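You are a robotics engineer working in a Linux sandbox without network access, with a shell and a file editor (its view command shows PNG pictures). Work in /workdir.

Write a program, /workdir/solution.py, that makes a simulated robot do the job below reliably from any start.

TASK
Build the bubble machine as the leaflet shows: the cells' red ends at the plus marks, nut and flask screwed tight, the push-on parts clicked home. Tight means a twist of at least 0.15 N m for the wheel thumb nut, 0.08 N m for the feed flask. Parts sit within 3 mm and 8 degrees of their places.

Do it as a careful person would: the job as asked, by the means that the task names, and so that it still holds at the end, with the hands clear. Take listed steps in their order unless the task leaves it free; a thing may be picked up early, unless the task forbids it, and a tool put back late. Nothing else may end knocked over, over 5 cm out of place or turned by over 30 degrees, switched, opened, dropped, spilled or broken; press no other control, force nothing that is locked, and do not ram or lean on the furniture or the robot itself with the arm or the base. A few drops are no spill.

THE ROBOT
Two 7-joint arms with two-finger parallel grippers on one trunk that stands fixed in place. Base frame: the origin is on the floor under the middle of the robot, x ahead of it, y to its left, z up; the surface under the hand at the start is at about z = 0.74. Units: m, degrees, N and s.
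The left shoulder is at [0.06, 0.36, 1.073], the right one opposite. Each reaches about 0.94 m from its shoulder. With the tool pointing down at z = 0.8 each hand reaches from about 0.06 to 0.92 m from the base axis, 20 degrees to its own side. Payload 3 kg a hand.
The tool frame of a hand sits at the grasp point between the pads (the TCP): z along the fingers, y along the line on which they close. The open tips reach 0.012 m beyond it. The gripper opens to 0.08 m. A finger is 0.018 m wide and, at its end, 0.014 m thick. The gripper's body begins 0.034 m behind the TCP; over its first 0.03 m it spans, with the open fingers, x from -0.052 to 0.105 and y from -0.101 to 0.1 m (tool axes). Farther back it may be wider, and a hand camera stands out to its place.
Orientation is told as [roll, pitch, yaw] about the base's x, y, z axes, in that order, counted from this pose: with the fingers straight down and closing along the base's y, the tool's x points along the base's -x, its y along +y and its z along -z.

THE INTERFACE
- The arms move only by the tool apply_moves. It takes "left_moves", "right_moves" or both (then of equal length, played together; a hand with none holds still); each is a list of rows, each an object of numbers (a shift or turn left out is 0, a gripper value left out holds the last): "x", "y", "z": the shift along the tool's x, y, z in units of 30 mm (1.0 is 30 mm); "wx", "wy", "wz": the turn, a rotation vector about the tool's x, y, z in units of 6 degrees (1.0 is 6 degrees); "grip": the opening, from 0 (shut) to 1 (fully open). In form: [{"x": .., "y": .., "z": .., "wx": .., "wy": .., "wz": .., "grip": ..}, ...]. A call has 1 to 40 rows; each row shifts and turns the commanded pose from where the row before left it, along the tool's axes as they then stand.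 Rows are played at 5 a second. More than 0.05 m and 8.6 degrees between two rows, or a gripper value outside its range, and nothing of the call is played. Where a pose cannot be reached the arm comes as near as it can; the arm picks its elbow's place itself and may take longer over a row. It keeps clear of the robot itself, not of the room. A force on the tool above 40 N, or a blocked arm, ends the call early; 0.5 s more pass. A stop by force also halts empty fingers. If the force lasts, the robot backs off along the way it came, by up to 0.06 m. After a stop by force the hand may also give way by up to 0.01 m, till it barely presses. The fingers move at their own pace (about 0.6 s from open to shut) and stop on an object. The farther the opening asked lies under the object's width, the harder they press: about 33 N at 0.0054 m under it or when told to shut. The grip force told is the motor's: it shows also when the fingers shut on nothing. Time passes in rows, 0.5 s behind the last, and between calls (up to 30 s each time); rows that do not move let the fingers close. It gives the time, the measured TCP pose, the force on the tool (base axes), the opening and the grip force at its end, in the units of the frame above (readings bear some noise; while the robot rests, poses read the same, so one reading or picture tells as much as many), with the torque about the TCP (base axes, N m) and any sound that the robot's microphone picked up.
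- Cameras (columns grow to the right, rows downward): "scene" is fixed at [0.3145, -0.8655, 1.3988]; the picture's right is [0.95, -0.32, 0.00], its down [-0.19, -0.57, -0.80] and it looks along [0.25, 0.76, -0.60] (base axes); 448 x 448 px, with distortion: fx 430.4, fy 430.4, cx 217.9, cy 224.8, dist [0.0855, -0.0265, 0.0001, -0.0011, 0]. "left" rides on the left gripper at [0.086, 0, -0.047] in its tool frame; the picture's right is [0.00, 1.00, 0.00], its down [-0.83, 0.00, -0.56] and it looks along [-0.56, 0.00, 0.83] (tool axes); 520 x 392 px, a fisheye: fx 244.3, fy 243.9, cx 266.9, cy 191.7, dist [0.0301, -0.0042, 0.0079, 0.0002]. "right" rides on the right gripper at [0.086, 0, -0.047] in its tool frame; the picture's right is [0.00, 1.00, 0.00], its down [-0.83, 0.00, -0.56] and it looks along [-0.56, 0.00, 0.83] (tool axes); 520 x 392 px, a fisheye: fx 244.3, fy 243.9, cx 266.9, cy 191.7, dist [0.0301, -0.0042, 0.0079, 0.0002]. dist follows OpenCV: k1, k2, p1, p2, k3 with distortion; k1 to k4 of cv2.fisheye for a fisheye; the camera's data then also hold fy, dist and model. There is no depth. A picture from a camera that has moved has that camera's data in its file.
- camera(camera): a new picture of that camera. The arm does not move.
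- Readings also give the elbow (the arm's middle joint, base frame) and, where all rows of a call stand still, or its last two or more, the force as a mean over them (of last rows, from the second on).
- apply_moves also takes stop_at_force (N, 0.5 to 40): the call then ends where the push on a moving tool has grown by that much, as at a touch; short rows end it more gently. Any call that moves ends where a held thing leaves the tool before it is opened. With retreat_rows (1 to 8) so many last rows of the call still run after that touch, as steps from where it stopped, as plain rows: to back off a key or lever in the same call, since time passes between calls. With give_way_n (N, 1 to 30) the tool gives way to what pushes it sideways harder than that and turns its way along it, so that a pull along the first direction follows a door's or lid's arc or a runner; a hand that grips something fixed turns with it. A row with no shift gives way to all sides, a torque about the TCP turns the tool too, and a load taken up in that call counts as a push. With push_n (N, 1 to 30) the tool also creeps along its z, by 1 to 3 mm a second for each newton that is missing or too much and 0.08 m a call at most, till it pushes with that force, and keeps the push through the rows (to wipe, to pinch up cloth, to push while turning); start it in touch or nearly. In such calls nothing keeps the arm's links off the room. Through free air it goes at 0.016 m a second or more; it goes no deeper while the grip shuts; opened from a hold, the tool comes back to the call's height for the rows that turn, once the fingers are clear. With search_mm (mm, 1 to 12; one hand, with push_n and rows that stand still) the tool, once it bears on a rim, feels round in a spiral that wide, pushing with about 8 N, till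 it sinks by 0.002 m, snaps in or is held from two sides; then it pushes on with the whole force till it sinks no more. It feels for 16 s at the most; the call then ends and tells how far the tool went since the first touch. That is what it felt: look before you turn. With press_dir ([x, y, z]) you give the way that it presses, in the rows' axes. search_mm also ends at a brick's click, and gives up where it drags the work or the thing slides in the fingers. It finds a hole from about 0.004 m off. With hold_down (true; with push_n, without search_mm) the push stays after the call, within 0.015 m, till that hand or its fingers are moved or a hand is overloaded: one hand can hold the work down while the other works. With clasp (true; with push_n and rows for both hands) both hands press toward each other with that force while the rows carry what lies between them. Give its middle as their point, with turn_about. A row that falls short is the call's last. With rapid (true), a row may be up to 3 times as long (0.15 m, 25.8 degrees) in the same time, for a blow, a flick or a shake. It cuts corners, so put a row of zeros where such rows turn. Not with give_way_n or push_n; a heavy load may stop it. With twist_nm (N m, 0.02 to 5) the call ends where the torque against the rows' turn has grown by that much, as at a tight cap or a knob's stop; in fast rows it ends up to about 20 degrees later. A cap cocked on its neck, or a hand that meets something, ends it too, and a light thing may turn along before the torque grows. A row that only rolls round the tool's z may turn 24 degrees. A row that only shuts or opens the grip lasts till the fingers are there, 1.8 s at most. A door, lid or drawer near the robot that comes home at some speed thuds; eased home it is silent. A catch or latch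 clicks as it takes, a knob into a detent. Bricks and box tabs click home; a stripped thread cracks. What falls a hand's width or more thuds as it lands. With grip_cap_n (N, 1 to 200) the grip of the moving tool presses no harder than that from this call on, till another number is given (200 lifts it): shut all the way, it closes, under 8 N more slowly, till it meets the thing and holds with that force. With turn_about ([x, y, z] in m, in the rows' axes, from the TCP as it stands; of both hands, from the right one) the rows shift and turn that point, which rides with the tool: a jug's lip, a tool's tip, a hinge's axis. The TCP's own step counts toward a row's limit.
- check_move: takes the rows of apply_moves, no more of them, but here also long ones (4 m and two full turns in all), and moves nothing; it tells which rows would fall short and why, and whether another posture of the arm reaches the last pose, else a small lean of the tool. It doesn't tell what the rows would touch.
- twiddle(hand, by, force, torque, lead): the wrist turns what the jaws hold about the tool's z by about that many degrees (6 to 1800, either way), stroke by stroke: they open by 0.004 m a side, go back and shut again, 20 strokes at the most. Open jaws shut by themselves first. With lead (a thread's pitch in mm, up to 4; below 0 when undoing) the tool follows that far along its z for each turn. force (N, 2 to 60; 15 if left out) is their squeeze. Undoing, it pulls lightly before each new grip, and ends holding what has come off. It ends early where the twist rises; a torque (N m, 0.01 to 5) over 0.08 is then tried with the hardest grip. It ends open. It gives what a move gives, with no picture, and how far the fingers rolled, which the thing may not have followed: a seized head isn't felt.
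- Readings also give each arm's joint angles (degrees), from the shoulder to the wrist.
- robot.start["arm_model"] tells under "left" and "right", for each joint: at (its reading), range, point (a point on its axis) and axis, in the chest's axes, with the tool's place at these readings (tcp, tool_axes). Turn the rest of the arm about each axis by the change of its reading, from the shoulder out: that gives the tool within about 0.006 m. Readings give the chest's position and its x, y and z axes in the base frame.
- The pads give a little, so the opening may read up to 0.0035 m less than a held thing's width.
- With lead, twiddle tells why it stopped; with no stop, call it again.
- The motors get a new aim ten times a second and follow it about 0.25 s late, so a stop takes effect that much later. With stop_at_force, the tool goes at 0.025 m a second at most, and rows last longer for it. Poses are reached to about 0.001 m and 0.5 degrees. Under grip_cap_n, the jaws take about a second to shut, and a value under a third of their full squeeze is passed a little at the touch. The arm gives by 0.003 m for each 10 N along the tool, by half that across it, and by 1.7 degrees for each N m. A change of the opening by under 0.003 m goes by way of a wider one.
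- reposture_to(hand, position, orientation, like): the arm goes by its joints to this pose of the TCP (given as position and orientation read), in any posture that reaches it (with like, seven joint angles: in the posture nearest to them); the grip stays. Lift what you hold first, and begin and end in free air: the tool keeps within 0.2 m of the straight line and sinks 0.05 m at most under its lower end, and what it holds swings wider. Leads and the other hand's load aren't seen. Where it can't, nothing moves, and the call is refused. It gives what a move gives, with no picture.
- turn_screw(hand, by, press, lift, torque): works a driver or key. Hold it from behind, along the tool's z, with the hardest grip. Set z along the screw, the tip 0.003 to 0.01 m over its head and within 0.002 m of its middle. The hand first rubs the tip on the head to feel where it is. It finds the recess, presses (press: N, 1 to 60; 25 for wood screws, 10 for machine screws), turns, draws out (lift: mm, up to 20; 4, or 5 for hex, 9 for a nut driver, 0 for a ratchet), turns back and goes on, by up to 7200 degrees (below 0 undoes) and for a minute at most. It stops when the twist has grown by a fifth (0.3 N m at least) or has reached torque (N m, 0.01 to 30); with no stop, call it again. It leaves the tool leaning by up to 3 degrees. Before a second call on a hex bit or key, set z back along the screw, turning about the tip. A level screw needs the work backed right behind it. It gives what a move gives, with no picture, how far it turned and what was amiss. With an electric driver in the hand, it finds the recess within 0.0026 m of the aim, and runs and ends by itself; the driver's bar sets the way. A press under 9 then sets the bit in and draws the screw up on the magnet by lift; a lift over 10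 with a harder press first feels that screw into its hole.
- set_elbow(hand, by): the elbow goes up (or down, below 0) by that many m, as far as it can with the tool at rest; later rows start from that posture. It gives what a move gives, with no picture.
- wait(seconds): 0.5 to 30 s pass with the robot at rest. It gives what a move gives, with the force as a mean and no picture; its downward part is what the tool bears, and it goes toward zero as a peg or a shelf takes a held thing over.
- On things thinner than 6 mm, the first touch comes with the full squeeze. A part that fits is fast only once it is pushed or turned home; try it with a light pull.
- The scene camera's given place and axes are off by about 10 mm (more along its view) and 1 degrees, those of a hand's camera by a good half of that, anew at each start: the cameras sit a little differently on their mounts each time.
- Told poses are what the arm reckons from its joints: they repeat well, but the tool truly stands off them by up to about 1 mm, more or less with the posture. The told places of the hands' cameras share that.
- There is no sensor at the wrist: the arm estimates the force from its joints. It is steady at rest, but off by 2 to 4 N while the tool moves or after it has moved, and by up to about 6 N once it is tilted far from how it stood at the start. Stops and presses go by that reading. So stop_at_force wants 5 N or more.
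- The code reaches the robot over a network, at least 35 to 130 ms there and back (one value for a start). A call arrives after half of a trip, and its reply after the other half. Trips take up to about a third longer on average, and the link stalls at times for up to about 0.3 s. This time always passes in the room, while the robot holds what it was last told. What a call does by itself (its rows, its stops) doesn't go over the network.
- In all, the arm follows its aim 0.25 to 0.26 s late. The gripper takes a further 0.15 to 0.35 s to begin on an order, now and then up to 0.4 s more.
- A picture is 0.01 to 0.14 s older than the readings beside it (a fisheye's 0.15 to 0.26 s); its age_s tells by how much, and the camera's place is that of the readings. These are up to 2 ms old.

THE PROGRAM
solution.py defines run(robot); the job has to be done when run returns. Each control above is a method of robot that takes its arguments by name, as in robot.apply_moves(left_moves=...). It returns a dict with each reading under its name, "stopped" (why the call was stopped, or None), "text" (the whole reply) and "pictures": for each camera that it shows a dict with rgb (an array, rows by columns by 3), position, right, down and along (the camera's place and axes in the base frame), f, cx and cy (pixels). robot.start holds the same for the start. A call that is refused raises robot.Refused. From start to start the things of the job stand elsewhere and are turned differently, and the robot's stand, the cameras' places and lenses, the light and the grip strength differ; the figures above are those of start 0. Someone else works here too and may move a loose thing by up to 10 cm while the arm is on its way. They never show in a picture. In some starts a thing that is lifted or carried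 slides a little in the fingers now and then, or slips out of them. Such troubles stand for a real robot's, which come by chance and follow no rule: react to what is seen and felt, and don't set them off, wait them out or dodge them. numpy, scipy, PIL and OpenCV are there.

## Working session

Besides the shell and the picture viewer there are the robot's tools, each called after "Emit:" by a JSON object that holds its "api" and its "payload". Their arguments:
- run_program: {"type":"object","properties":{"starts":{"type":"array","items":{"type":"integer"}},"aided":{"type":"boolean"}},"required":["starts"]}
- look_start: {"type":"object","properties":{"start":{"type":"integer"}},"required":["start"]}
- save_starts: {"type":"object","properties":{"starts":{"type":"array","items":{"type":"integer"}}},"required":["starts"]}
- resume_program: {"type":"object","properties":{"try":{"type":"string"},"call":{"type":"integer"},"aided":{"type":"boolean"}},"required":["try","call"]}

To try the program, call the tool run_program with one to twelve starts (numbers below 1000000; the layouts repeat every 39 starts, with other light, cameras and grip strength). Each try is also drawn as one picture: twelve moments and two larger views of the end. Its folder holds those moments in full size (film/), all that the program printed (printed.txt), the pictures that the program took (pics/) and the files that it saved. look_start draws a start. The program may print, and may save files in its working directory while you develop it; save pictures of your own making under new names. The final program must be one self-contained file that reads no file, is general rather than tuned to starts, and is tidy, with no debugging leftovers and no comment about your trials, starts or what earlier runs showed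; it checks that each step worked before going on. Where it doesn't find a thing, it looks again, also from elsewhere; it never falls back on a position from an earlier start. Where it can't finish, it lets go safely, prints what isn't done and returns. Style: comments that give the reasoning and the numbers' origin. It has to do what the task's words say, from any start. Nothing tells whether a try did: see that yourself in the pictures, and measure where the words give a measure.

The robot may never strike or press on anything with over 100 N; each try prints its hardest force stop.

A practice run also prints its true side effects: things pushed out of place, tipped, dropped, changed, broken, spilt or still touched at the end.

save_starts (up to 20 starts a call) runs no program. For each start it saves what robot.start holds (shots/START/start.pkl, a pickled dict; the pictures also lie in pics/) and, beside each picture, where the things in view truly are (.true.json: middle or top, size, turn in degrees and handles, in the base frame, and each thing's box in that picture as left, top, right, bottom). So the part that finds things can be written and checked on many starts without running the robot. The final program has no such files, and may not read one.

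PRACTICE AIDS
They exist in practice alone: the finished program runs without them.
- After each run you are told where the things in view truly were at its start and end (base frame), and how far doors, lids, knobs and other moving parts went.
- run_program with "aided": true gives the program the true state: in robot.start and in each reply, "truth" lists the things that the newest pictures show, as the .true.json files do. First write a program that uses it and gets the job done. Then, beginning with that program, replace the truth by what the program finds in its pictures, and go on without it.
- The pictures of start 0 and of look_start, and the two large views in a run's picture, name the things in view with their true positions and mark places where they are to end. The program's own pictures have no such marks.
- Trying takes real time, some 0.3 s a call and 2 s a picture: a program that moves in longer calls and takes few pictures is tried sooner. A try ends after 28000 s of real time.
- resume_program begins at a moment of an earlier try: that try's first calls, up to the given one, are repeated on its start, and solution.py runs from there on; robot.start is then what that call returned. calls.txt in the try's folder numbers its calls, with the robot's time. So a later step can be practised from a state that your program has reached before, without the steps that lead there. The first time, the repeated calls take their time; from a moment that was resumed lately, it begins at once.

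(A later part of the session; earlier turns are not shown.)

```bash
cd /workdir; cat src/00_head* src/10_geo* src/37_kinds* src/50_bench*
```

```text
import dataclasses
import functools
import itertools
import math

import cv2
import numpy as np
from scipy.spatial import KDTree
from scipy.spatial.transform import Rotation
# ---------------------------------------------------------------- geometry

MM = 0.001
UP = np.array([0.0, 0.0, 1.0])
HAND_DOWN = np.diag([-1.0, 1.0, -1.0])      # the tool's axes at roll = pitch = yaw = 0


def frame(at=(0, 0, 0), axes=None):
    """A pose as a 4 x 4 matrix."""
    pose = np.eye(4)
    pose[:3, 3] = at
    if axes is not None:
        pose[:3, :3] = axes
    return pose


def turn(axis, degrees):
    """The rotation by so many degrees about "x", "y" or "z"."""
    i = "xyz".index(axis)
    j, k = (i + 1) % 3, (i + 2) % 3
    c, s = math.cos(math.radians(degrees)), math.sin(math.radians(degrees))
    matrix = np.eye(3)
    matrix[j, j], matrix[j, k], matrix[k, j], matrix[k, k] = c, -s, s, c
    return matrix


def upright(x, y, z, yaw=0.0):
    return frame((x, y, z), turn("z", yaw))


def inverse(pose):
    return frame(-pose[:3, :3].T @ pose[:3, 3], pose[:3, :3].T)


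def carry(pose, points):
    """Points given in the frame of a pose, told in the frame outside it."""
    return np.asarray(points) @ pose[:3, :3].T + pose[:3, 3]


def shifted(pose, by):
    return frame(pose[:3, 3] + by, pose[:3, :3])


def raised(pose, height):
    return shifted(pose, height * UP)


def nudge(step):
    """The pose for six numbers: a shift and a rotation vector."""
    return frame(step[:3], Rotation.from_rotvec(step[3:6]).as_matrix())


def twist_of(pose):
    return np.r_[pose[:3, 3], Rotation.from_matrix(pose[:3, :3]).as_rotvec()]


def gap(a, b):
    """How far two poses are apart: metres and degrees."""
    cosine = (np.trace(a[:3, :3].T @ b[:3, :3]) - 1) / 2
    return float(np.linalg.norm(a[:3, 3] - b[:3, 3])), math.degrees(math.acos(min(1.0, max(-1.0, cosine))))


def yaw_of(pose):
    return math.degrees(math.atan2(pose[1, 0], pose[0, 0]))


def lean_of(pose):
    return math.degrees(math.acos(min(1.0, max(-1.0, pose[2, 2]))))


def wrap(degrees, period=360.0):
    return (degrees + period / 2) % period - period / 2


def unit(vectors):
    vectors = np.asarray(vectors, float)
    return vectors / np.maximum(np.linalg.norm(vectors, axis=-1, keepdims=True), 1e-12)
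@dataclasses.dataclass(frozen=True)
class Kind:
    """What the robot knows of one sort of part. Lengths are in mm, in the part's frame."""

    name: str
    paint: str                  # the paint to look for first
    repeat: int                 # it looks and fits the same after this turn about its z; 0 for a round part
    rests: tuple                # the ways it may lie, as turns from upright; it is mounted the first way
    grip: tuple = (0, 0, 0)     # where the TCP goes to mount it
    width: float = 0.0          # what the fingers then close on
    depth: float = 0.0          # how far it slides home from where it may first touch the machine
    across: tuple = (0,)        # the yaws of the tool that suit the grip, apart from the part's own repeats
    snaps: bool = False         # whether it is a push-on part that clicks home
    torque: float = 0.0         # N m to screw it tight: a third more than the task asks
    squeeze: float = 30.0       # N


UPRIGHT, ON_SIDE, ON_FLANK, UPSIDE_DOWN = ("y", 0), ("y", 90), ("x", 90), ("y", 180)
# The fingertips reach 12 mm beyond the TCP, so each grip is high enough for them to clear what lies below.
KINDS = {
    "cell": Kind("battery cell", "green", 0, (ON_SIDE, UPRIGHT), (-6.5, 0, 25), 13.6, 11.5, (0, 180)),
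    "knob": Kind("speed knob", "black", 0, (UPRIGHT, ON_SIDE), (0, 0, 15), 22, 11.5, snaps=True),
    "cover": Kind("battery cover", "white", 180, (UPRIGHT, ON_FLANK), (0, 0, 16), 31.6, 14, snaps=True),
    "gearbox": Kind("wheel gearbox", "yellow", 180, (UPRIGHT, ON_SIDE, ON_FLANK), (0, 0, 59), 18, 11,
                    (0, 30, 60, 90, 120, 150)),
    "motor": Kind("fan motor", "steel", 0, (UPRIGHT, ON_SIDE), (0, 0, 26), 24, 11.5, snaps=True),
    "fan": Kind("fan", "orange", 72, (UPRIGHT, ("y", 122)), (0, 0, 25.5), 15.4, 12, (0, 18, 36, 54), snaps=True),
    "dish": Kind("drip dish", "blue", 0, (UPRIGHT, UPSIDE_DOWN, ON_SIDE), (0, 0, 24), 52, 5.5),
    "duct": Kind("air duct", "teal", 0, (UPRIGHT, ON_SIDE), (0, 0, 50), 57, 50, snaps=True),
    "wick": Kind("foam wick", "olive", 0, (UPRIGHT, ON_SIDE), (0, 0, 48), 26, 9.5, squeeze=15),
    "hub": Kind("wheel hub", "white", 60, (UPRIGHT, UPSIDE_DOWN), (0, 0, 19), 21.8, 33),
    "wand": Kind("bubble wand", "pink", 360, (UPRIGHT, ("y", 169), ("x", 50), ("x", -50)), (2, 0, 14), 14, 13, (0, 180)),
    "nut": Kind("wheel thumb nut", "red", 0, (UPRIGHT, UPSIDE_DOWN, ("y", 138)), (0, 0, 17.5), 27, 15, torque=0.2),
    "arm": Kind("feed arm", "grey", 360, (UPRIGHT, UPSIDE_DOWN, ON_FLANK, ("x", -90)), (0, 0, 14.5), 17.8, 12, (0, 180),
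                snaps=True),
    "flask": Kind("feed flask", "sky", 0, (UPRIGHT, ON_SIDE, UPSIDE_DOWN), (0, 0, 50), 34, 12, torque=0.11),
    "stand": Kind("flask stand", "wood", 90, (UPRIGHT,)),
    "rack": Kind("cell rack", "wood", 180, (UPRIGHT,)),
}


def resting(kind, way, x, y, yaw):
    """The pose of a thing that lies on the table in one of its ways, with its middle over x, y."""
    shape, tipped = SHAPES[kind], frame(axes=turn(*way))
    middle = carry(tipped, shape.middle)
    lowest = 0 if way == UPRIGHT else carry(tipped, shape.crease_points)[:, 2].min()
    return upright(x, y, TABLE_Z, yaw) @ shifted(tipped, -np.array([middle[0], middle[1], lowest]))


def resting_poses(kind, ways, x, y):
    """All the poses that it may have there, 12 degrees apart."""
    return [resting(kind, way, x, y, yaw) for way in ways
            for yaw in range(0, (KINDS[kind].repeat or 1) if way in (UPRIGHT, UPSIDE_DOWN) else 360, 12)]


def settled(kind, pose):
    """A fitted pose without what pictures can't tell: a lean of a few degrees, a mm of height, a round part's roll."""
    lean, shape = lean_of(pose), SHAPES[kind]
    if lean < 6:
        height = pose[2, 3] - TABLE_Z
        return upright(*pose[:2, 3], TABLE_Z + (height if height > 2.5 * MM else 0), yaw_of(pose))
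    if KINDS[kind].repeat or lean > 174:
        return pose
    middle, bearing = carry(pose, shape.middle), math.degrees(math.atan2(pose[1, 2], pose[0, 2]))
    if kind == "cell" and abs(lean - 90) < 3:
        level = resting(kind, ON_SIDE, *middle[:2], bearing)
        return raised(level, RACK_TOP * MM if middle[2] - level[2, 3] > RACK_TOP / 2 * MM else 0)
    return frame(middle, turn("z", bearing) @ turn("y", lean)) @ frame(-shape.middle)


def mounting_plan():
    """The leaflet's steps in their order: the sort of part, what it goes on, and the seats there that take one each."""
    def seat(x, y, z, yaw=0.0):
        return upright(x * MM, y * MM, z * MM, yaw)

    # A cell's z points to its red end, and the plus marks are at the post's side.
    return [("cell", "base", [seat(x - 25, CELL_ROW, DECK + 7) @ frame(axes=turn(*ON_SIDE)) for x in CELLS_AT]),
            ("knob", "base", [seat(KNOB_AT, CELL_ROW, DECK)]),
            ("cover", "base", [seat(np.mean(CELLS_AT), CELL_ROW, DECK)]),
            ("gearbox", "base", [seat(GEARBOX_AT, WHEEL_ROW, DECK)]),
            ("motor", "base", [seat(MOTOR_AT, WHEEL_ROW, DECK)]),
            ("fan", "base", [seat(MOTOR_AT, WHEEL_ROW, DECK + 26)]),
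            ("dish", "base", [seat(DISH_AT, WHEEL_ROW, DECK)]),
            ("duct", "base", [seat(MOTOR_AT, WHEEL_ROW, DECK)]),
            ("wick", "dish", [seat(0, 0, 4)]),
            ("hub", "gearbox", [seat(0, 0, 58)]),
            ("wand", "hub", [seat(0, 0, 3.5, 60 * k) @ seat(PIN_CIRCLE, 0, 0) for k in range(6)]),
            ("nut", "hub", [seat(0, 0, 18)]),
            ("arm", "base", [seat(POST_AT, WHEEL_ROW, 92, 180)]),
            ("flask", "arm", [seat(CUP_AT, 0, 4)])]
# ---------------------------------------------------------------- what lies on the table

# In the order in which they are looked for: plain white, grey and black things are told apart by what is left over.
KIT = ["hub", "cover", "rack", "stand", "duct", "dish", "nut", "gearbox", "wick", "flask", "fan", *["wand"] * 6,
       "cell", "cell", "arm", "knob", "motor"]
FIXTURES = ("rack", "stand")        # parts may lie on them; they stay where they are
# The merits of finds: true ones reach 0.7 to 0.9 and look-alikes about 0.4. A doubtful one gets a closer look.
SURE, DOUBTFUL = 0.55, 0.4


class Thing:
    """One thing on the bench."""

    def __init__(self, kind):
        self.kind, self.shape = kind, SHAPES[kind]
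        self.pose = None            # in the room; None while it is held or not found
        self.last_seen = None       # the point to look at when it has gone missing
        self.parent = None          # once it is mounted: what it sits on,
        self.seat = None            # and its pose on that

    def __str__(self):
        return f"the {KINDS[self.kind].name if self.kind in KINDS else self.kind}"

    @property
    def middle(self):
        return carry(self.pose, self.shape.middle)

    @property
    def loose(self):
        """Whether it is a part of the kit that isn't mounted yet."""
        return self.kind in KINDS and self.kind not in FIXTURES and self.parent is None

    def lose(self, near=None):
        self.last_seen = self.middle if near is None else near
        self.pose = self.parent = None


class Bench:
    """The things on the table and where they were last seen."""

    def __init__(self):
        self.base, self.leaflet = Thing("base"), Thing("leaflet")
        self.parts = [Thing(kind) for kind in KIT]
        self.top = np.zeros((0, 3))         # points of the table top, well inside its edges

    def things(self, without=()):
        return [t for t in (self.base, self.leaflet, *self.parts) if t.pose is not None and t not in without]

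    def bodies(self, without=()):
        return [(thing.shape, thing.pose) for thing in self.things(without)]

    def cloud(self, without=()):
        return np.concatenate([np.zeros((0, 3)), *(carry(pose, shape.skin) for shape, pose in self.bodies(without))])

    def machine(self, upto):
        """Stand-ins for the parts of all steps up to that of one kind, as they are to sit on the base."""
        ghosts, poses = [], {"base": self.base.pose}
        for kind, on, seats in mounting_plan():
            for seat in seats:
                ghost = Thing(kind)
                ghost.parent, ghost.pose = self.base, poses[on] @ seat
                poses[kind] = ghost.pose
                ghosts.append(ghost)
            if kind == upto:
                return ghosts

    def place(self, thing, pose):
        """Notes a new pose for a thing and all that is mounted on it."""
        thing.pose = pose
        if thing.parent:
            thing.seat = inverse(thing.parent.pose) @ pose
        for part in self.parts:
            if part.parent is thing:
                self.place(part, pose @ part.seat)

    def chart_top(self, views):
        """Notes where there is table to set things on: all that looks like it, with the things on it filled in."""
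        chart = Chart(views, 0)
        top = cv2.morphologyEx((chart.layer("table") > 0.5).astype(np.uint8), cv2.MORPH_CLOSE, np.ones((21, 21)))
        inside = cv2.distanceTransform(top, cv2.DIST_L2, 3) * chart.STEP > 0.05
        self.top = chart.points[::3, ::3][inside[::3, ::3]]

    def measure(self, thing, views, poses, span):
        """The best (merit, pose) for a loose thing near some poses; the merit joins its outline and its edges."""
        others = self.bodies([thing])
        score, pose = match(views, thing.shape, poses, span, others)
        if score < 0.25:
            return 0.0, pose
        pose, agreed = fit(views, thing.shape, pose, FLAT, others)
        if len(views) > 1 and (lean_of(pose) > 1 or thing.kind == "flask"):
            # It may lie on the rack, lean on its edge or stand in the stand, which takes two views to tell.
            pose, agreed = fit(views, thing.shape, pose, ALL_SIX, others, (5, 3, 2, 2, 2), doubt=(0.01, 0.2))
        return math.sqrt(score * agreed), settled(thing.kind, pose)

    def search(self, things, views, any_way=False):
        """Looks all over the views for things whose place isn't known, one after the other."""
        charts = {}
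        for thing in things:
            kind = KINDS[thing.kind]
            height = 20 * MM if thing.shape.high[2] > 24.5 * MM and thing.kind != "cell" else 5 * MM
            if height not in charts:
                charts[height] = Chart(views, height, [(t.shape, t.pose) for t in (self.base, self.leaflet)
                                                       if t.pose is not None])
            # Parts may lie on fixtures, but no two parts share their room, nor two fixtures.
            taken = self.cloud([t for t in self.things()
                                if t not in self.parts or (t.kind in FIXTURES) != (thing.kind in FIXTURES)])
            best, radius = (DOUBTFUL, None), thing.shape.radius
            spots = charts[height].spots(kind.paint, min(radius, 0.06 if height < 10 * MM else 0.02), taken)
            for spot, ways in itertools.product(itertools.islice(spots, 4), (kind.rests[:1], kind.rests[1:])):
                near = best_views(views, spot, 3, self.bodies())
                if near and ways and (any_way or ways[0] == kind.rests[0]):
                    merit, pose = self.measure(thing, near, resting_poses(thing.kind, ways, *spot[:2]),
                                               0.012 + 0.3 * radius)
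                    away = KDTree(np.vstack([taken, [9, 9, 9]])).query(carry(pose, thing.shape.skin))[0]
                    if merit > best[0] and np.mean(away < 4 * MM) < 0.3:
                        best = merit, pose
                if best[0] > 0.75:
                    break
            thing.pose = best[1]
            note("  search", thing.kind, best[0], *(() if best[1] is None else (thing.middle / MM, lean_of(thing.pose))))  # dev
            if DOUBTFUL < best[0] < SURE:
                thing.lose()

    def notice(self, view, load=()):
        """Gives up the places of loose things where a view shows bare table, and returns those things."""
        gone = []
        for thing in self.things():
            if thing in self.parts and thing.parent is None and np.linalg.norm(thing.middle - view.eye) < 0.35:
                score = match([view], thing.shape, [thing.pose], 3 * MM, [*self.bodies([thing]), *load])[0]
                if score < -0.25:
                    note("  gone", thing.kind, score)  # dev
                    thing.lose()
                    gone.append(thing)
        return gone

    def measure_base(self, view, load=()):
        """Measures the base anew and returns whether it is still about there.

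        The arm's own error of up to a mm changes with its posture, so the base is let rise and lean a little: that
        puts its sockets where this posture will find them.
        """
        flat = upright(*self.base.pose[:2, 3], TABLE_Z, yaw_of(self.base.pose))
        pose, agreed = fit([view], self.base.shape, flat, ALL_SIX, [*self.bodies([self.base]), *load], (8, 5, 3, 2, 2),
                           doubt=((5 * MM, 5 * MM, MM), (0.002, 0.002, 0.05)))
        note("  base", agreed, twist_of(inverse(self.base.pose) @ pose) / MM)  # dev
        if agreed > 0.45:
            self.place(self.base, pose)
        return agreed > 0.45

    def measure_mounted(self, part, view, load=()):
        """Measures where a part that others go on sits within the play of its seat; the hub turns freely."""
        others, found = [*self.bodies([part]), *load], []
        for yaw in (0, -7, 7, -14, 14) if part.kind == "hub" else (0,):
            pose, agreed = fit([view], part.shape, part.pose @ upright(0, 0, 0, yaw), FLAT, others, (4, 2, 2, 2, 2),
                               doubt=(MM, 0.1))
            found.append((agreement_at([view], part.shape, pose, others), agreed, pose))
        merit, agreed, pose = max(found, key=lambda entry: entry[0])
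        note("  parent", part.kind, merit, agreed, twist_of(inverse(part.pose) @ pose) / MM, yaw_of(inverse(self.base.pose) @ pose))  # dev
        if agreed > 0.4:
            self.place(part, pose)
```

```bash
cd /workdir; cat src/60_hand* src/65_plan*
```

```text
# ---------------------------------------------------------------- hands

SHOULDERS = {"left": np.array([0.06, 0.36, 1.073]), "right": np.array([0.06, -0.36, 1.073])}
SIDES = {"left": 1.0, "right": -1.0}
FULL_OPENING = 80.0                     # mm
ROW_SHIFT, ROW_TURN = 0.03, 6.0         # the units of a row
BRISK, STEADY, GENTLE = 0.045, 0.02, 0.005      # metres a row; the limit is 0.05
TOUCH = 7.0                             # N: safely over the 4 N by which the force reading wanders in motion
WRIST = (0, 0, -0.21)                   # where the last joint lies in the tool's frame, by the arm's model


def tool_pose(at, yaw, pitch=0.0):
    """The tool at a point, turned by yaw; a pitch above 0 raises the camera's side."""
    return frame(at, turn("z", yaw) @ turn("y", pitch) @ HAND_DOWN)


def backed(tool, distance):
    """A tool's pose drawn back along its fingers."""
    return tool @ frame((0, 0, -distance))


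def split_turn(axes):
    """A tool's axes as a yaw and the rotation vector of the tilt that follows it."""
    _, _, z, w = Rotation.from_matrix(axes @ HAND_DOWN).as_quat()
    yaw = math.degrees(2 * math.atan2(z, w))
    return yaw, Rotation.from_matrix(turn("z", -yaw) @ axes @ HAND_DOWN).as_rotvec()


class Hand:
    """One arm with its gripper and camera. Openings are in mm."""

    def __init__(self, robot, side, readings):
        self.robot, self.side, self.readings = robot, side, readings
        self.lens = Lens(robot.start["pictures"][side])
        self.aim = self.pose            # rows count from the pose last commanded, not from the one reached
        self.part = None                # what it holds,
        self.hold = None                # and that part's pose in the tool's frame

    def read(self, name):
        return np.array(self.readings[f"{self.side}_{name}"], float)

    @property
    def pose(self):
        axes = Rotation.from_euler("xyz", self.read("orientation"), degrees=True).as_matrix()
        return frame(self.read("position"), axes @ HAND_DOWN)

    @property
    def opening(self):
        return float(self.read("gripper_width")) / MM

    @property
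    def load(self):
        """What it holds, as a list of bodies."""
        return [(self.part.shape, self.pose @ self.hold)] if self.part else []

    def easy_yaw(self, point):
        """The tool's yaw at a point with the last joint in the middle of its range of -209 to 119 degrees."""
        out = point[:2] - SHOULDERS[self.side][:2]
        return math.degrees(math.atan2(out[1], out[0])) - 45 * SIDES[self.side]

    def wrist_turn(self, pose):
        """How far the last joint is from the middle of its range at a pose, with the elbow up."""
        return wrap(split_turn(pose[:3, :3])[0] - self.easy_yaw(pose[:3, 3]))

    def stretch(self, pose):
        """How far the arm is from its full length at a pose, in m.

        By the arm's model the last joint lies 0.088 m beside the wrist, which is at most 0.719 m from the shoulder.
        """
        out = carry(pose, WRIST) - SHOULDERS[self.side]
        along = out @ pose[:3, 2]
        return 0.719 - math.hypot(along, np.linalg.norm(out - along * pose[:3, 2]) - 0.088)

    def strain(self, pose):
        """A cost that grows toward the limits of arm and wrist at a pose and on the way in, and is endless beyond."""
        stretch, wrist = min(self.stretch(pose), self.stretch(backed(pose, 0.05))), abs(self.wrist_turn(pose))
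        if stretch < 8 * MM or wrist > 152:
            return math.inf
        return (0.02 / stretch) ** 2 + (wrist / 110) ** 4 + 2 * max(0, -SIDES[self.side] * pose[1, 3]) ** 2

    def within_reach(self, pose, spare=0.03):
        """The pose, drawn level toward the shoulder as far as need be."""
        inward = unit((SHOULDERS[self.side] - pose[:3, 3]) * (1, 1, 0))
        for _ in range(60):
            if self.stretch(pose) < spare:
                pose = shifted(pose, 0.005 * inward)
        return pose

    def path(self, start, goal, pace, spin=8.0, ease=True):
        """Poses from start to goal, a row apart; the yaw goes the way round that the wrist allows."""
        ends = np.array([[*pose[:3, 3], self.easy_yaw(pose[:3, 3]) + self.wrist_turn(pose), *split_turn(pose[:3, :3])[1]]
                         for pose in (start, goal)])
        change = ends[1] - ends[0]
        if gap(start, goal)[1] < 12:
            change[3] = wrap(change[3])
        angle = abs(change[3]) + math.degrees(np.linalg.norm(change[4:]))
        count = max(1, math.ceil(max(np.linalg.norm(change[:3]) / pace, angle / spin)))
        steps = np.ones(count) if count < 3 or not ease else np.r_[0.5, np.ones(count - 1), 0.6, 0.25]
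        values = ends[0] + np.cumsum(steps / steps.sum())[:, None] * change
        return [frame(v[:3], turn("z", v[3]) @ Rotation.from_rotvec(v[4:]).as_matrix() @ HAND_DOWN) for v in values]

    def call(self, name, **arguments):
        reply = getattr(self.robot, name)(**arguments)
        self.readings.update(reply)
        return reply

    def play(self, poses, opening=None, **options):
        """Plays poses as rows, 40 to a call, and returns the last reply."""
        scale = np.repeat([ROW_SHIFT, math.radians(ROW_TURN)], 3)
        for first in range(0, len(poses), 40):
            batch = poses[first:first + 40]
            rows = [dict(zip(("x", "y", "z", "wx", "wy", "wz"), map(float, twist_of(inverse(a) @ b) / scale)))
                    for a, b in zip([self.aim, *batch], batch)]
            if opening is not None:
                rows[0]["grip"] = float(np.clip(opening / FULL_OPENING, 0, 1))
            reply = self.call("apply_moves", **{self.side + "_moves": rows}, **options)
            off, turned = gap(batch[-1], self.pose)
            # The arm lands within 0.3 mm of its aim, so half of a small miss is taken for an error in the aim.
            share = 1.0 if reply["stopped"] or "push_n" in options or off > MM or turned > 1 else 0.5
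            self.aim = batch[-1] @ nudge(share * twist_of(inverse(batch[-1]) @ self.pose))
            if reply["stopped"] or off > 0.01:
                break
        return reply

    def move(self, *goals, pace=BRISK, opening=None, **options):
        poses = []
        for start, goal in zip([self.aim, *goals], goals):
            poses += self.path(start, goal, pace)
        return self.play(poses, opening, **options)

    def feel(self, goal):
        """Moves slowly toward a pose till it touches something."""
        return self.move(goal, pace=GENTLE, stop_at_force=TOUCH)

    def press(self, force, **options):
        """Pushes straight down with a force for a second, or as long as a search takes."""
        way = [float(value) for value in -self.aim[2, :3]]
        return self.play([self.aim] * 5, push_n=force, press_dir=way, **options)

    def raise_elbow(self):
        """The elbow sags sideways over many moves, which uses up the last joint's range; this puts it back on top."""
        shoulder = SHOULDERS[self.side]
        aside = np.cross(unit((carry(self.pose, WRIST) - shoulder) * (1, 1, 0)), self.read("elbow") - shoulder)[2]
        if abs(aside) > 0.09:
            before = self.pose  # dev
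            self.call("set_elbow", hand=self.side, by=0.3)
            self.aim = self.pose
            note("  elbow", self.side, aside, np.cross(unit((carry(self.pose, WRIST) - shoulder) * (1, 1, 0)), self.read("elbow") - shoulder)[2], gap(before, self.pose)[0] / MM)  # dev

    def unwind(self):
        """Rolls the tool back from the end of the last joint's range, where screwing leaves it."""
        wound = SIDES[self.side] * (self.read("joint angles")[6] + 45)
        rolls = np.arange(8, abs(wound) - 70, 8)
        if len(rolls):
            self.play([self.aim @ upright(0, 0, 0, math.copysign(roll, wound)) for roll in rolls])

    def look(self):
        """A picture from where the hand stands. It may be 0.26 s old, so the hand first rests."""
        self.call("wait", seconds=0.5)
        picture = self.robot.camera(camera=self.side)["pictures"][self.side]
        return View(picture, self.lens, self.pose, self.opening * MM)
# ---------------------------------------------------------------- planning

FINGERTIPS = 12.0           # mm beyond the TCP
# The plays, in mm, by which the fingers open wider than a part, best first: to take a part its place is known to a mm
# or two, to leave it exactly.
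TAKING, LEAVING = (22, 14, 8), (14, 9, 5)
DETOUR = 10.0               # the cost of setting a part down on the way; the same as that of only 1.2 mm of room


def hand_boxes(width, opening):
    """The hand in mm as boxes that run back without end: x from and to, |y| from and to, and the foremost z.

    The fingers' boxes cover their way from the opening to the width of what they close on.
    """
    return np.array([(-9, 9, width / 2, opening / 2 + 14.5, FINGERTIPS), (-10, 10, width / 2, opening / 2 + 19, -7),
                     (-11, 11, width / 2, opening / 2 + 27, -13), (-23, 23, 0, 104, -34), (-32, 32, 0, 104, -66),
                     (-53, -23, 0, 17, -44), (23, 70, 0, 8, -62), (68, 105, 0, 17, -47), (-90, 90, 0, 90, -105)], float)


def room(tool, points, width=0.0, opening=FULL_OPENING):
    """How many mm the hand keeps from the points as it comes in along its own z; below 0 it would hit them."""
    local = carry(inverse(tool), points) / MM
    local = local[(local[:, 2] < FINGERTIPS + 0.5) & (abs(local[:, :2]) < 150).all(axis=1)]
    x, y, z = local[:, :1], abs(local[:, 1:2]), local[:, 2:]
    x0, x1, y0, y1, z1 = hand_boxes(width, opening).T
    out = np.stack([np.maximum(x0 - x, x - x1), np.maximum(np.where(y0 > 0, y0, -99) - y, y - y1), z - z1])
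    return float((np.linalg.norm(np.maximum(out, 0), axis=0) + np.minimum(out.max(axis=0), 0)).min(initial=45))


def over_table(tool, opening):
    """How many mm the hand's lowest corner is over the table."""
    corners = [(x, s * y, z) for x0, x1, _, y, z in hand_boxes(0, opening) for x in (x0, x1) for s in (-1, 1)]
    return (carry(tool, np.array(corners) * MM)[:, 2].min() - TABLE_Z) / MM


@dataclasses.dataclass
class Stop:
    """A pose of the tool where it takes or leaves a part, with the opening there and the loose parts in the way."""

    cost: float
    tool: np.ndarray
    opening: float = 0.0
    blockers: tuple = ()


@dataclasses.dataclass
class Errand:
    """A way to carry a part: by which hand, how it is held, from where, and to which seat or place on the table."""

    hand: Hand
    part: Thing
    hold: np.ndarray            # the part's pose in the tool's frame
    width: float
    take: Stop
    leave: Stop
    seat: int = None            # the seat's number in its step,
    rest: np.ndarray = None     # or else the pose in which the part comes to rest on the table

    @property
    def cost(self):
        return self.take.cost + self.leave.cost + DETOUR * (self.seat is None)

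    @property
    def blockers(self):
        return self.take.blockers + self.leave.blockers


def by_cost(options):
    """The options that will do, cheapest first."""
    return sorted((option for option in options if option.cost < math.inf), key=lambda option: option.cost)


def repeats(kind):
    """The turns about its own z that leave a part as it was. A cell's would roll the hand over, so it has none."""
    return [upright(0, 0, 0, yaw) for yaw in range(0, 360, 360 if kind == "cell" else KINDS[kind].repeat or 15)]


def usable(tool):
    """Whether the fingers close nearly level, and the pitch is under the 55 degrees where the hand meets the table."""
    return abs(tool[2, 1]) < 0.2 and tool[2, 2] < -0.6


def grips_on(name):
    """The ways to take hold of a part from any side: (frame whose z points back along the hand, width, cost)."""
    kind, pitches = KINDS[name], range(-135, 136, 15)
    if name == "cell":          # anywhere along it, or between its ends
        return ([(frame((0, 0, z * MM), turn("z", yaw) @ turn("y", pitch)), kind.width, abs(z - 25) / 10)
                 for z in (25, 12, 38) for yaw in kind.across for pitch in pitches]
                + [(frame((0, 0, 25 * MM), turn("y", -90) @ turn("z", yaw) @ turn("y", pitch)), 50, 1)
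                   for yaw in (90, -90) for pitch in range(-30, 31, 15)])
    # Square sockets can be taken lengthwise too. On a part that lies on its side the pads go 8 mm farther in.
    return [(frame((0, 0, (kind.grip[2] - 8 * (abs(pitch) > 50)) * MM), turn("z", yaw) @ turn("y", pitch)), kind.width, 0)
            for yaw in ((0, 90, 180, 270) if kind.repeat == 360 else kind.across) for pitch in pitches]


@functools.cache
def relay_holds(name):
    """The holds with which a part can be set on the table: (hold, width, cost, way it then rests, pose as let go)."""
    kind, shape, holds = KINDS[name], SHAPES[name], []
    foot = np.linalg.norm(shape.skin[shape.skin[:, 2] < 2 * MM, :2], axis=1).max()
    # A squat round part rights itself from 15 degrees, half the lean at which it would topple.
    leans = (-15, 15) if not kind.repeat and foot > 0.6 * shape.middle[2] else ()
    endings = [(kind.rests[0], kind.rests[0]), *((UPRIGHT, ("y", lean)) for lean in leans),
               *((way, way) for way in kind.rests[1:])]
    for (grip, width, cost), back in itertools.product(grips_on(name), (0, 2, 4, 6.5, 8.5)):
        tool = backed(grip @ frame(axes=HAND_DOWN), back * MM)
        if room(tool, shape.skin, width + 4, width + TAKING[0]) > 0.5:
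            for way, as_let_go in endings:
                released = resting(name, as_let_go, 0, 0, 0)
                if usable(released @ tool) and over_table(released @ tool, width) > 1:
                    holds.append((inverse(tool), width, cost + 0.3 * back + (way != as_let_go), way, released))
                    break
    return holds


class Planner:
    """Finds the ways to carry one part among the other things, in the end to one of its numbered seats."""

    def __init__(self, hands, bench, part, seats=None, foresee=False):
        """With foresee, the machine is taken to be built as far as it will be at the part's turn."""
        self.hands, self.bench, self.part, self.kind = hands, bench, part, KINDS[part.kind]
        self.machine = bench.machine(part.kind)
        self.others = self.survey(bench.things([part]))
        seats = seats or dict(enumerate(ghost.pose for ghost in self.machine if ghost.kind == part.kind))
        # The ways to finish: by which hand, with which hold, at which Stop and seat. The hand is upright then.
        self.endings, lying = [], turn(*self.kind.rests[0])
        for hand, yaw, number in itertools.product(hands, self.kind.across, seats):
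            hold = inverse(frame(np.array(self.kind.grip) * MM, lying.T @ turn("z", yaw) @ HAND_DOWN))
            leave = self.best_stop(hand, seats[number], hold, self.kind.width, LEAVING)
            if leave.cost < math.inf:
                self.endings.append((hand, hold, leave, number))
        if foresee:
            self.others += self.survey(self.machine)

    @staticmethod
    def survey(things):
        return [(thing, thing.middle, carry(thing.pose, thing.shape.skin)) for thing in things]

    def rate(self, hand, tool, width, plays):
        """A pose as a Stop with the best of the plays. Its cost grows as the room shrinks to what things are known to."""
        strain, best = hand.strain(tool), Stop(math.inf, tool)
        near = [(thing, points) for thing, middle, points in self.others
                if np.linalg.norm(middle - tool[:3, 3]) < 0.2 + thing.shape.radius]
        for rank, play in enumerate(plays):
            opening = min(width + play, FULL_OPENING)
            if strain + rank < best.cost and over_table(tool, opening) > 1:
                rooms = {thing: room(tool, points, width, opening) for thing, points in near}
                blockers = tuple(thing for thing in rooms if thing.loose and rooms[thing] < 2)
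                free = min((rooms[thing] for thing in rooms if thing not in blockers), default=45)
                cost = strain + rank + 12 / free + DETOUR * len(blockers) if free > 0.8 else math.inf
                if cost < best.cost:
                    best = Stop(cost, tool, opening, blockers)
        return best

    def tools(self, pose, hold):
        """The tool's poses for a hold on the part, with that turned in any way that leaves it the same."""
        return [tool for tool in (pose @ again @ inverse(hold) for again in repeats(self.part.kind)) if usable(tool)]

    def best_stop(self, hand, pose, hold, width, plays):
        stops = by_cost(self.rate(hand, tool, width, plays) for tool in self.tools(pose, hold))
        return stops[0] if stops else Stop(math.inf, pose @ inverse(hold))

    def mountings(self):
        """The errands that take the part straight to a seat."""
        for hand, hold, leave, number in self.endings:
            take = self.best_stop(hand, self.part.pose, hold, self.kind.width, TAKING)
            if take.tool[2, 2] < -0.95:
                yield Errand(hand, self.part, hold, self.kind.width, take, leave, number)

    def spots(self, hand, count=8):
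        """The best (cost, point) to set the part down: with room round it, and in reach for this and the next errand.

        The hand's body passes over what is lower than 44 mm, and needs 115 mm beside what is taller.
        """
        top, radius = self.bench.top, self.part.shape.radius
        cloud = np.concatenate([points for _, _, points in self.others + self.survey(self.machine)])
        tall = cloud[(cloud[:, 2] > TABLE_Z + 0.044) | (self.part.shape.high[2] > 0.051)]
        near, near_tall = (KDTree(points[:, :2]).query(top[:, :2])[0] for points in (cloud, tall))
        out = {one: np.linalg.norm((top - SHOULDERS[one.side])[:, :2], axis=1) for one in self.hands}
        far = np.maximum(out[hand], np.min([out[one] for one, *_ in self.endings or [(hand,)]], axis=0))
        way = np.linalg.norm(top - self.part.middle, axis=1)
        costs = (100 * np.maximum(0, radius + 0.04 - near) + 60 * np.maximum(0, 0.115 - near_tall)
                 + 100 * np.maximum(0, far - 0.75) + 2 * way)
        costs[(near < radius + 0.012) | (way < 0.05)] = math.inf
        while count and costs.min() < math.inf:
            point, count = top[costs.argmin()], count - 1
            yield costs.min(), point
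            costs[np.linalg.norm(top - point, axis=1) < 0.05] = math.inf

    def relays(self):
        """The errands that set the part down at a free spot: the way up that it is mounted, if they can."""
        name, rests = self.part.kind, self.kind.rests

        @functools.cache
        def onward(x, y, yaw, way):
            """The cost of what would be left to do with the part set down so."""
            return min((hand.strain(tool) + leave.cost for hand, hold, leave, _ in self.endings
                        for tool in self.tools(resting(name, way, x, y, yaw), hold)), default=2 * DETOUR)

        for hand in self.hands:
            takes = []
            for hold, width, cost, way, released in relay_holds(name):
                take = self.best_stop(hand, self.part.pose, hold, width, TAKING)
                take.cost += cost + (180 - lean_of(take.tool)) / 25
                if take.cost < math.inf:
                    takes.append((take.cost + 2 * DETOUR * (way != rests[0]), take, hold, width, way, released))
            takes.sort(key=lambda entry: entry[0])
            for (cost, (x, y, _)), (_, take, hold, width, way, released) in itertools.product(self.spots(hand), takes[:4]):
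                for yaw in range(0, 360, 30):
                    leave = self.rate(hand, upright(x, y, 0, yaw) @ released @ inverse(hold), width, LEAVING)
                    leave.cost += cost + onward(x, y, yaw % (360 if name == "cell" else self.kind.repeat or 30), way)
                    yield Errand(hand, self.part, hold, width, take, leave, rest=resting(name, way, x, y, yaw))


def first_free(errands, hands, bench):
    """The cheapest errand with nothing in its way, or one that clears the way for it; None if there is neither."""
    clearings = {}
    for errand in by_cost(errands):
        if not errand.blockers:
            return errand
        for blocker in errand.blockers:
            if blocker not in clearings:
                clearings[blocker] = by_cost(e for e in Planner(hands, bench, blocker).relays() if not e.blockers)
            if clearings[blocker]:
                return clearings[blocker][0]
    return None


def next_errand(hands, bench, parts, seats):
    """What to do next to get one of some like parts onto one of some seats, or None.

    A part that lies too far out or on its side is first set down elsewhere, and so is one that stands in the way.
    """
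    planners = [Planner(hands, bench, part, seats) for part in parts]
    errands = by_cost(errand for planner in planners for errand in planner.mountings())
    if not errands or errands[0].cost > DETOUR:
        errands += [errand for planner in planners for errand in planner.relays()]
    return first_free(errands, hands, bench)


def early_errand(hands, bench):
    """An errand that fetches a part out from beside the machine before that grows over it, or None."""
    wheel_row = carry(bench.base.pose, np.array([(x, WHEEL_ROW, 0) for x in (MOTOR_AT, 0, POST_AT)]) * MM)
    for part in bench.things():
        if part.loose and np.linalg.norm(wheel_row - part.middle, axis=1).min() < 0.22:
            if not by_cost(Planner(hands, bench, part, foresee=True).mountings()):
                errand = first_free(Planner(hands, bench, part).relays(), hands, bench)
                if errand:
                    return errand
    return None
```

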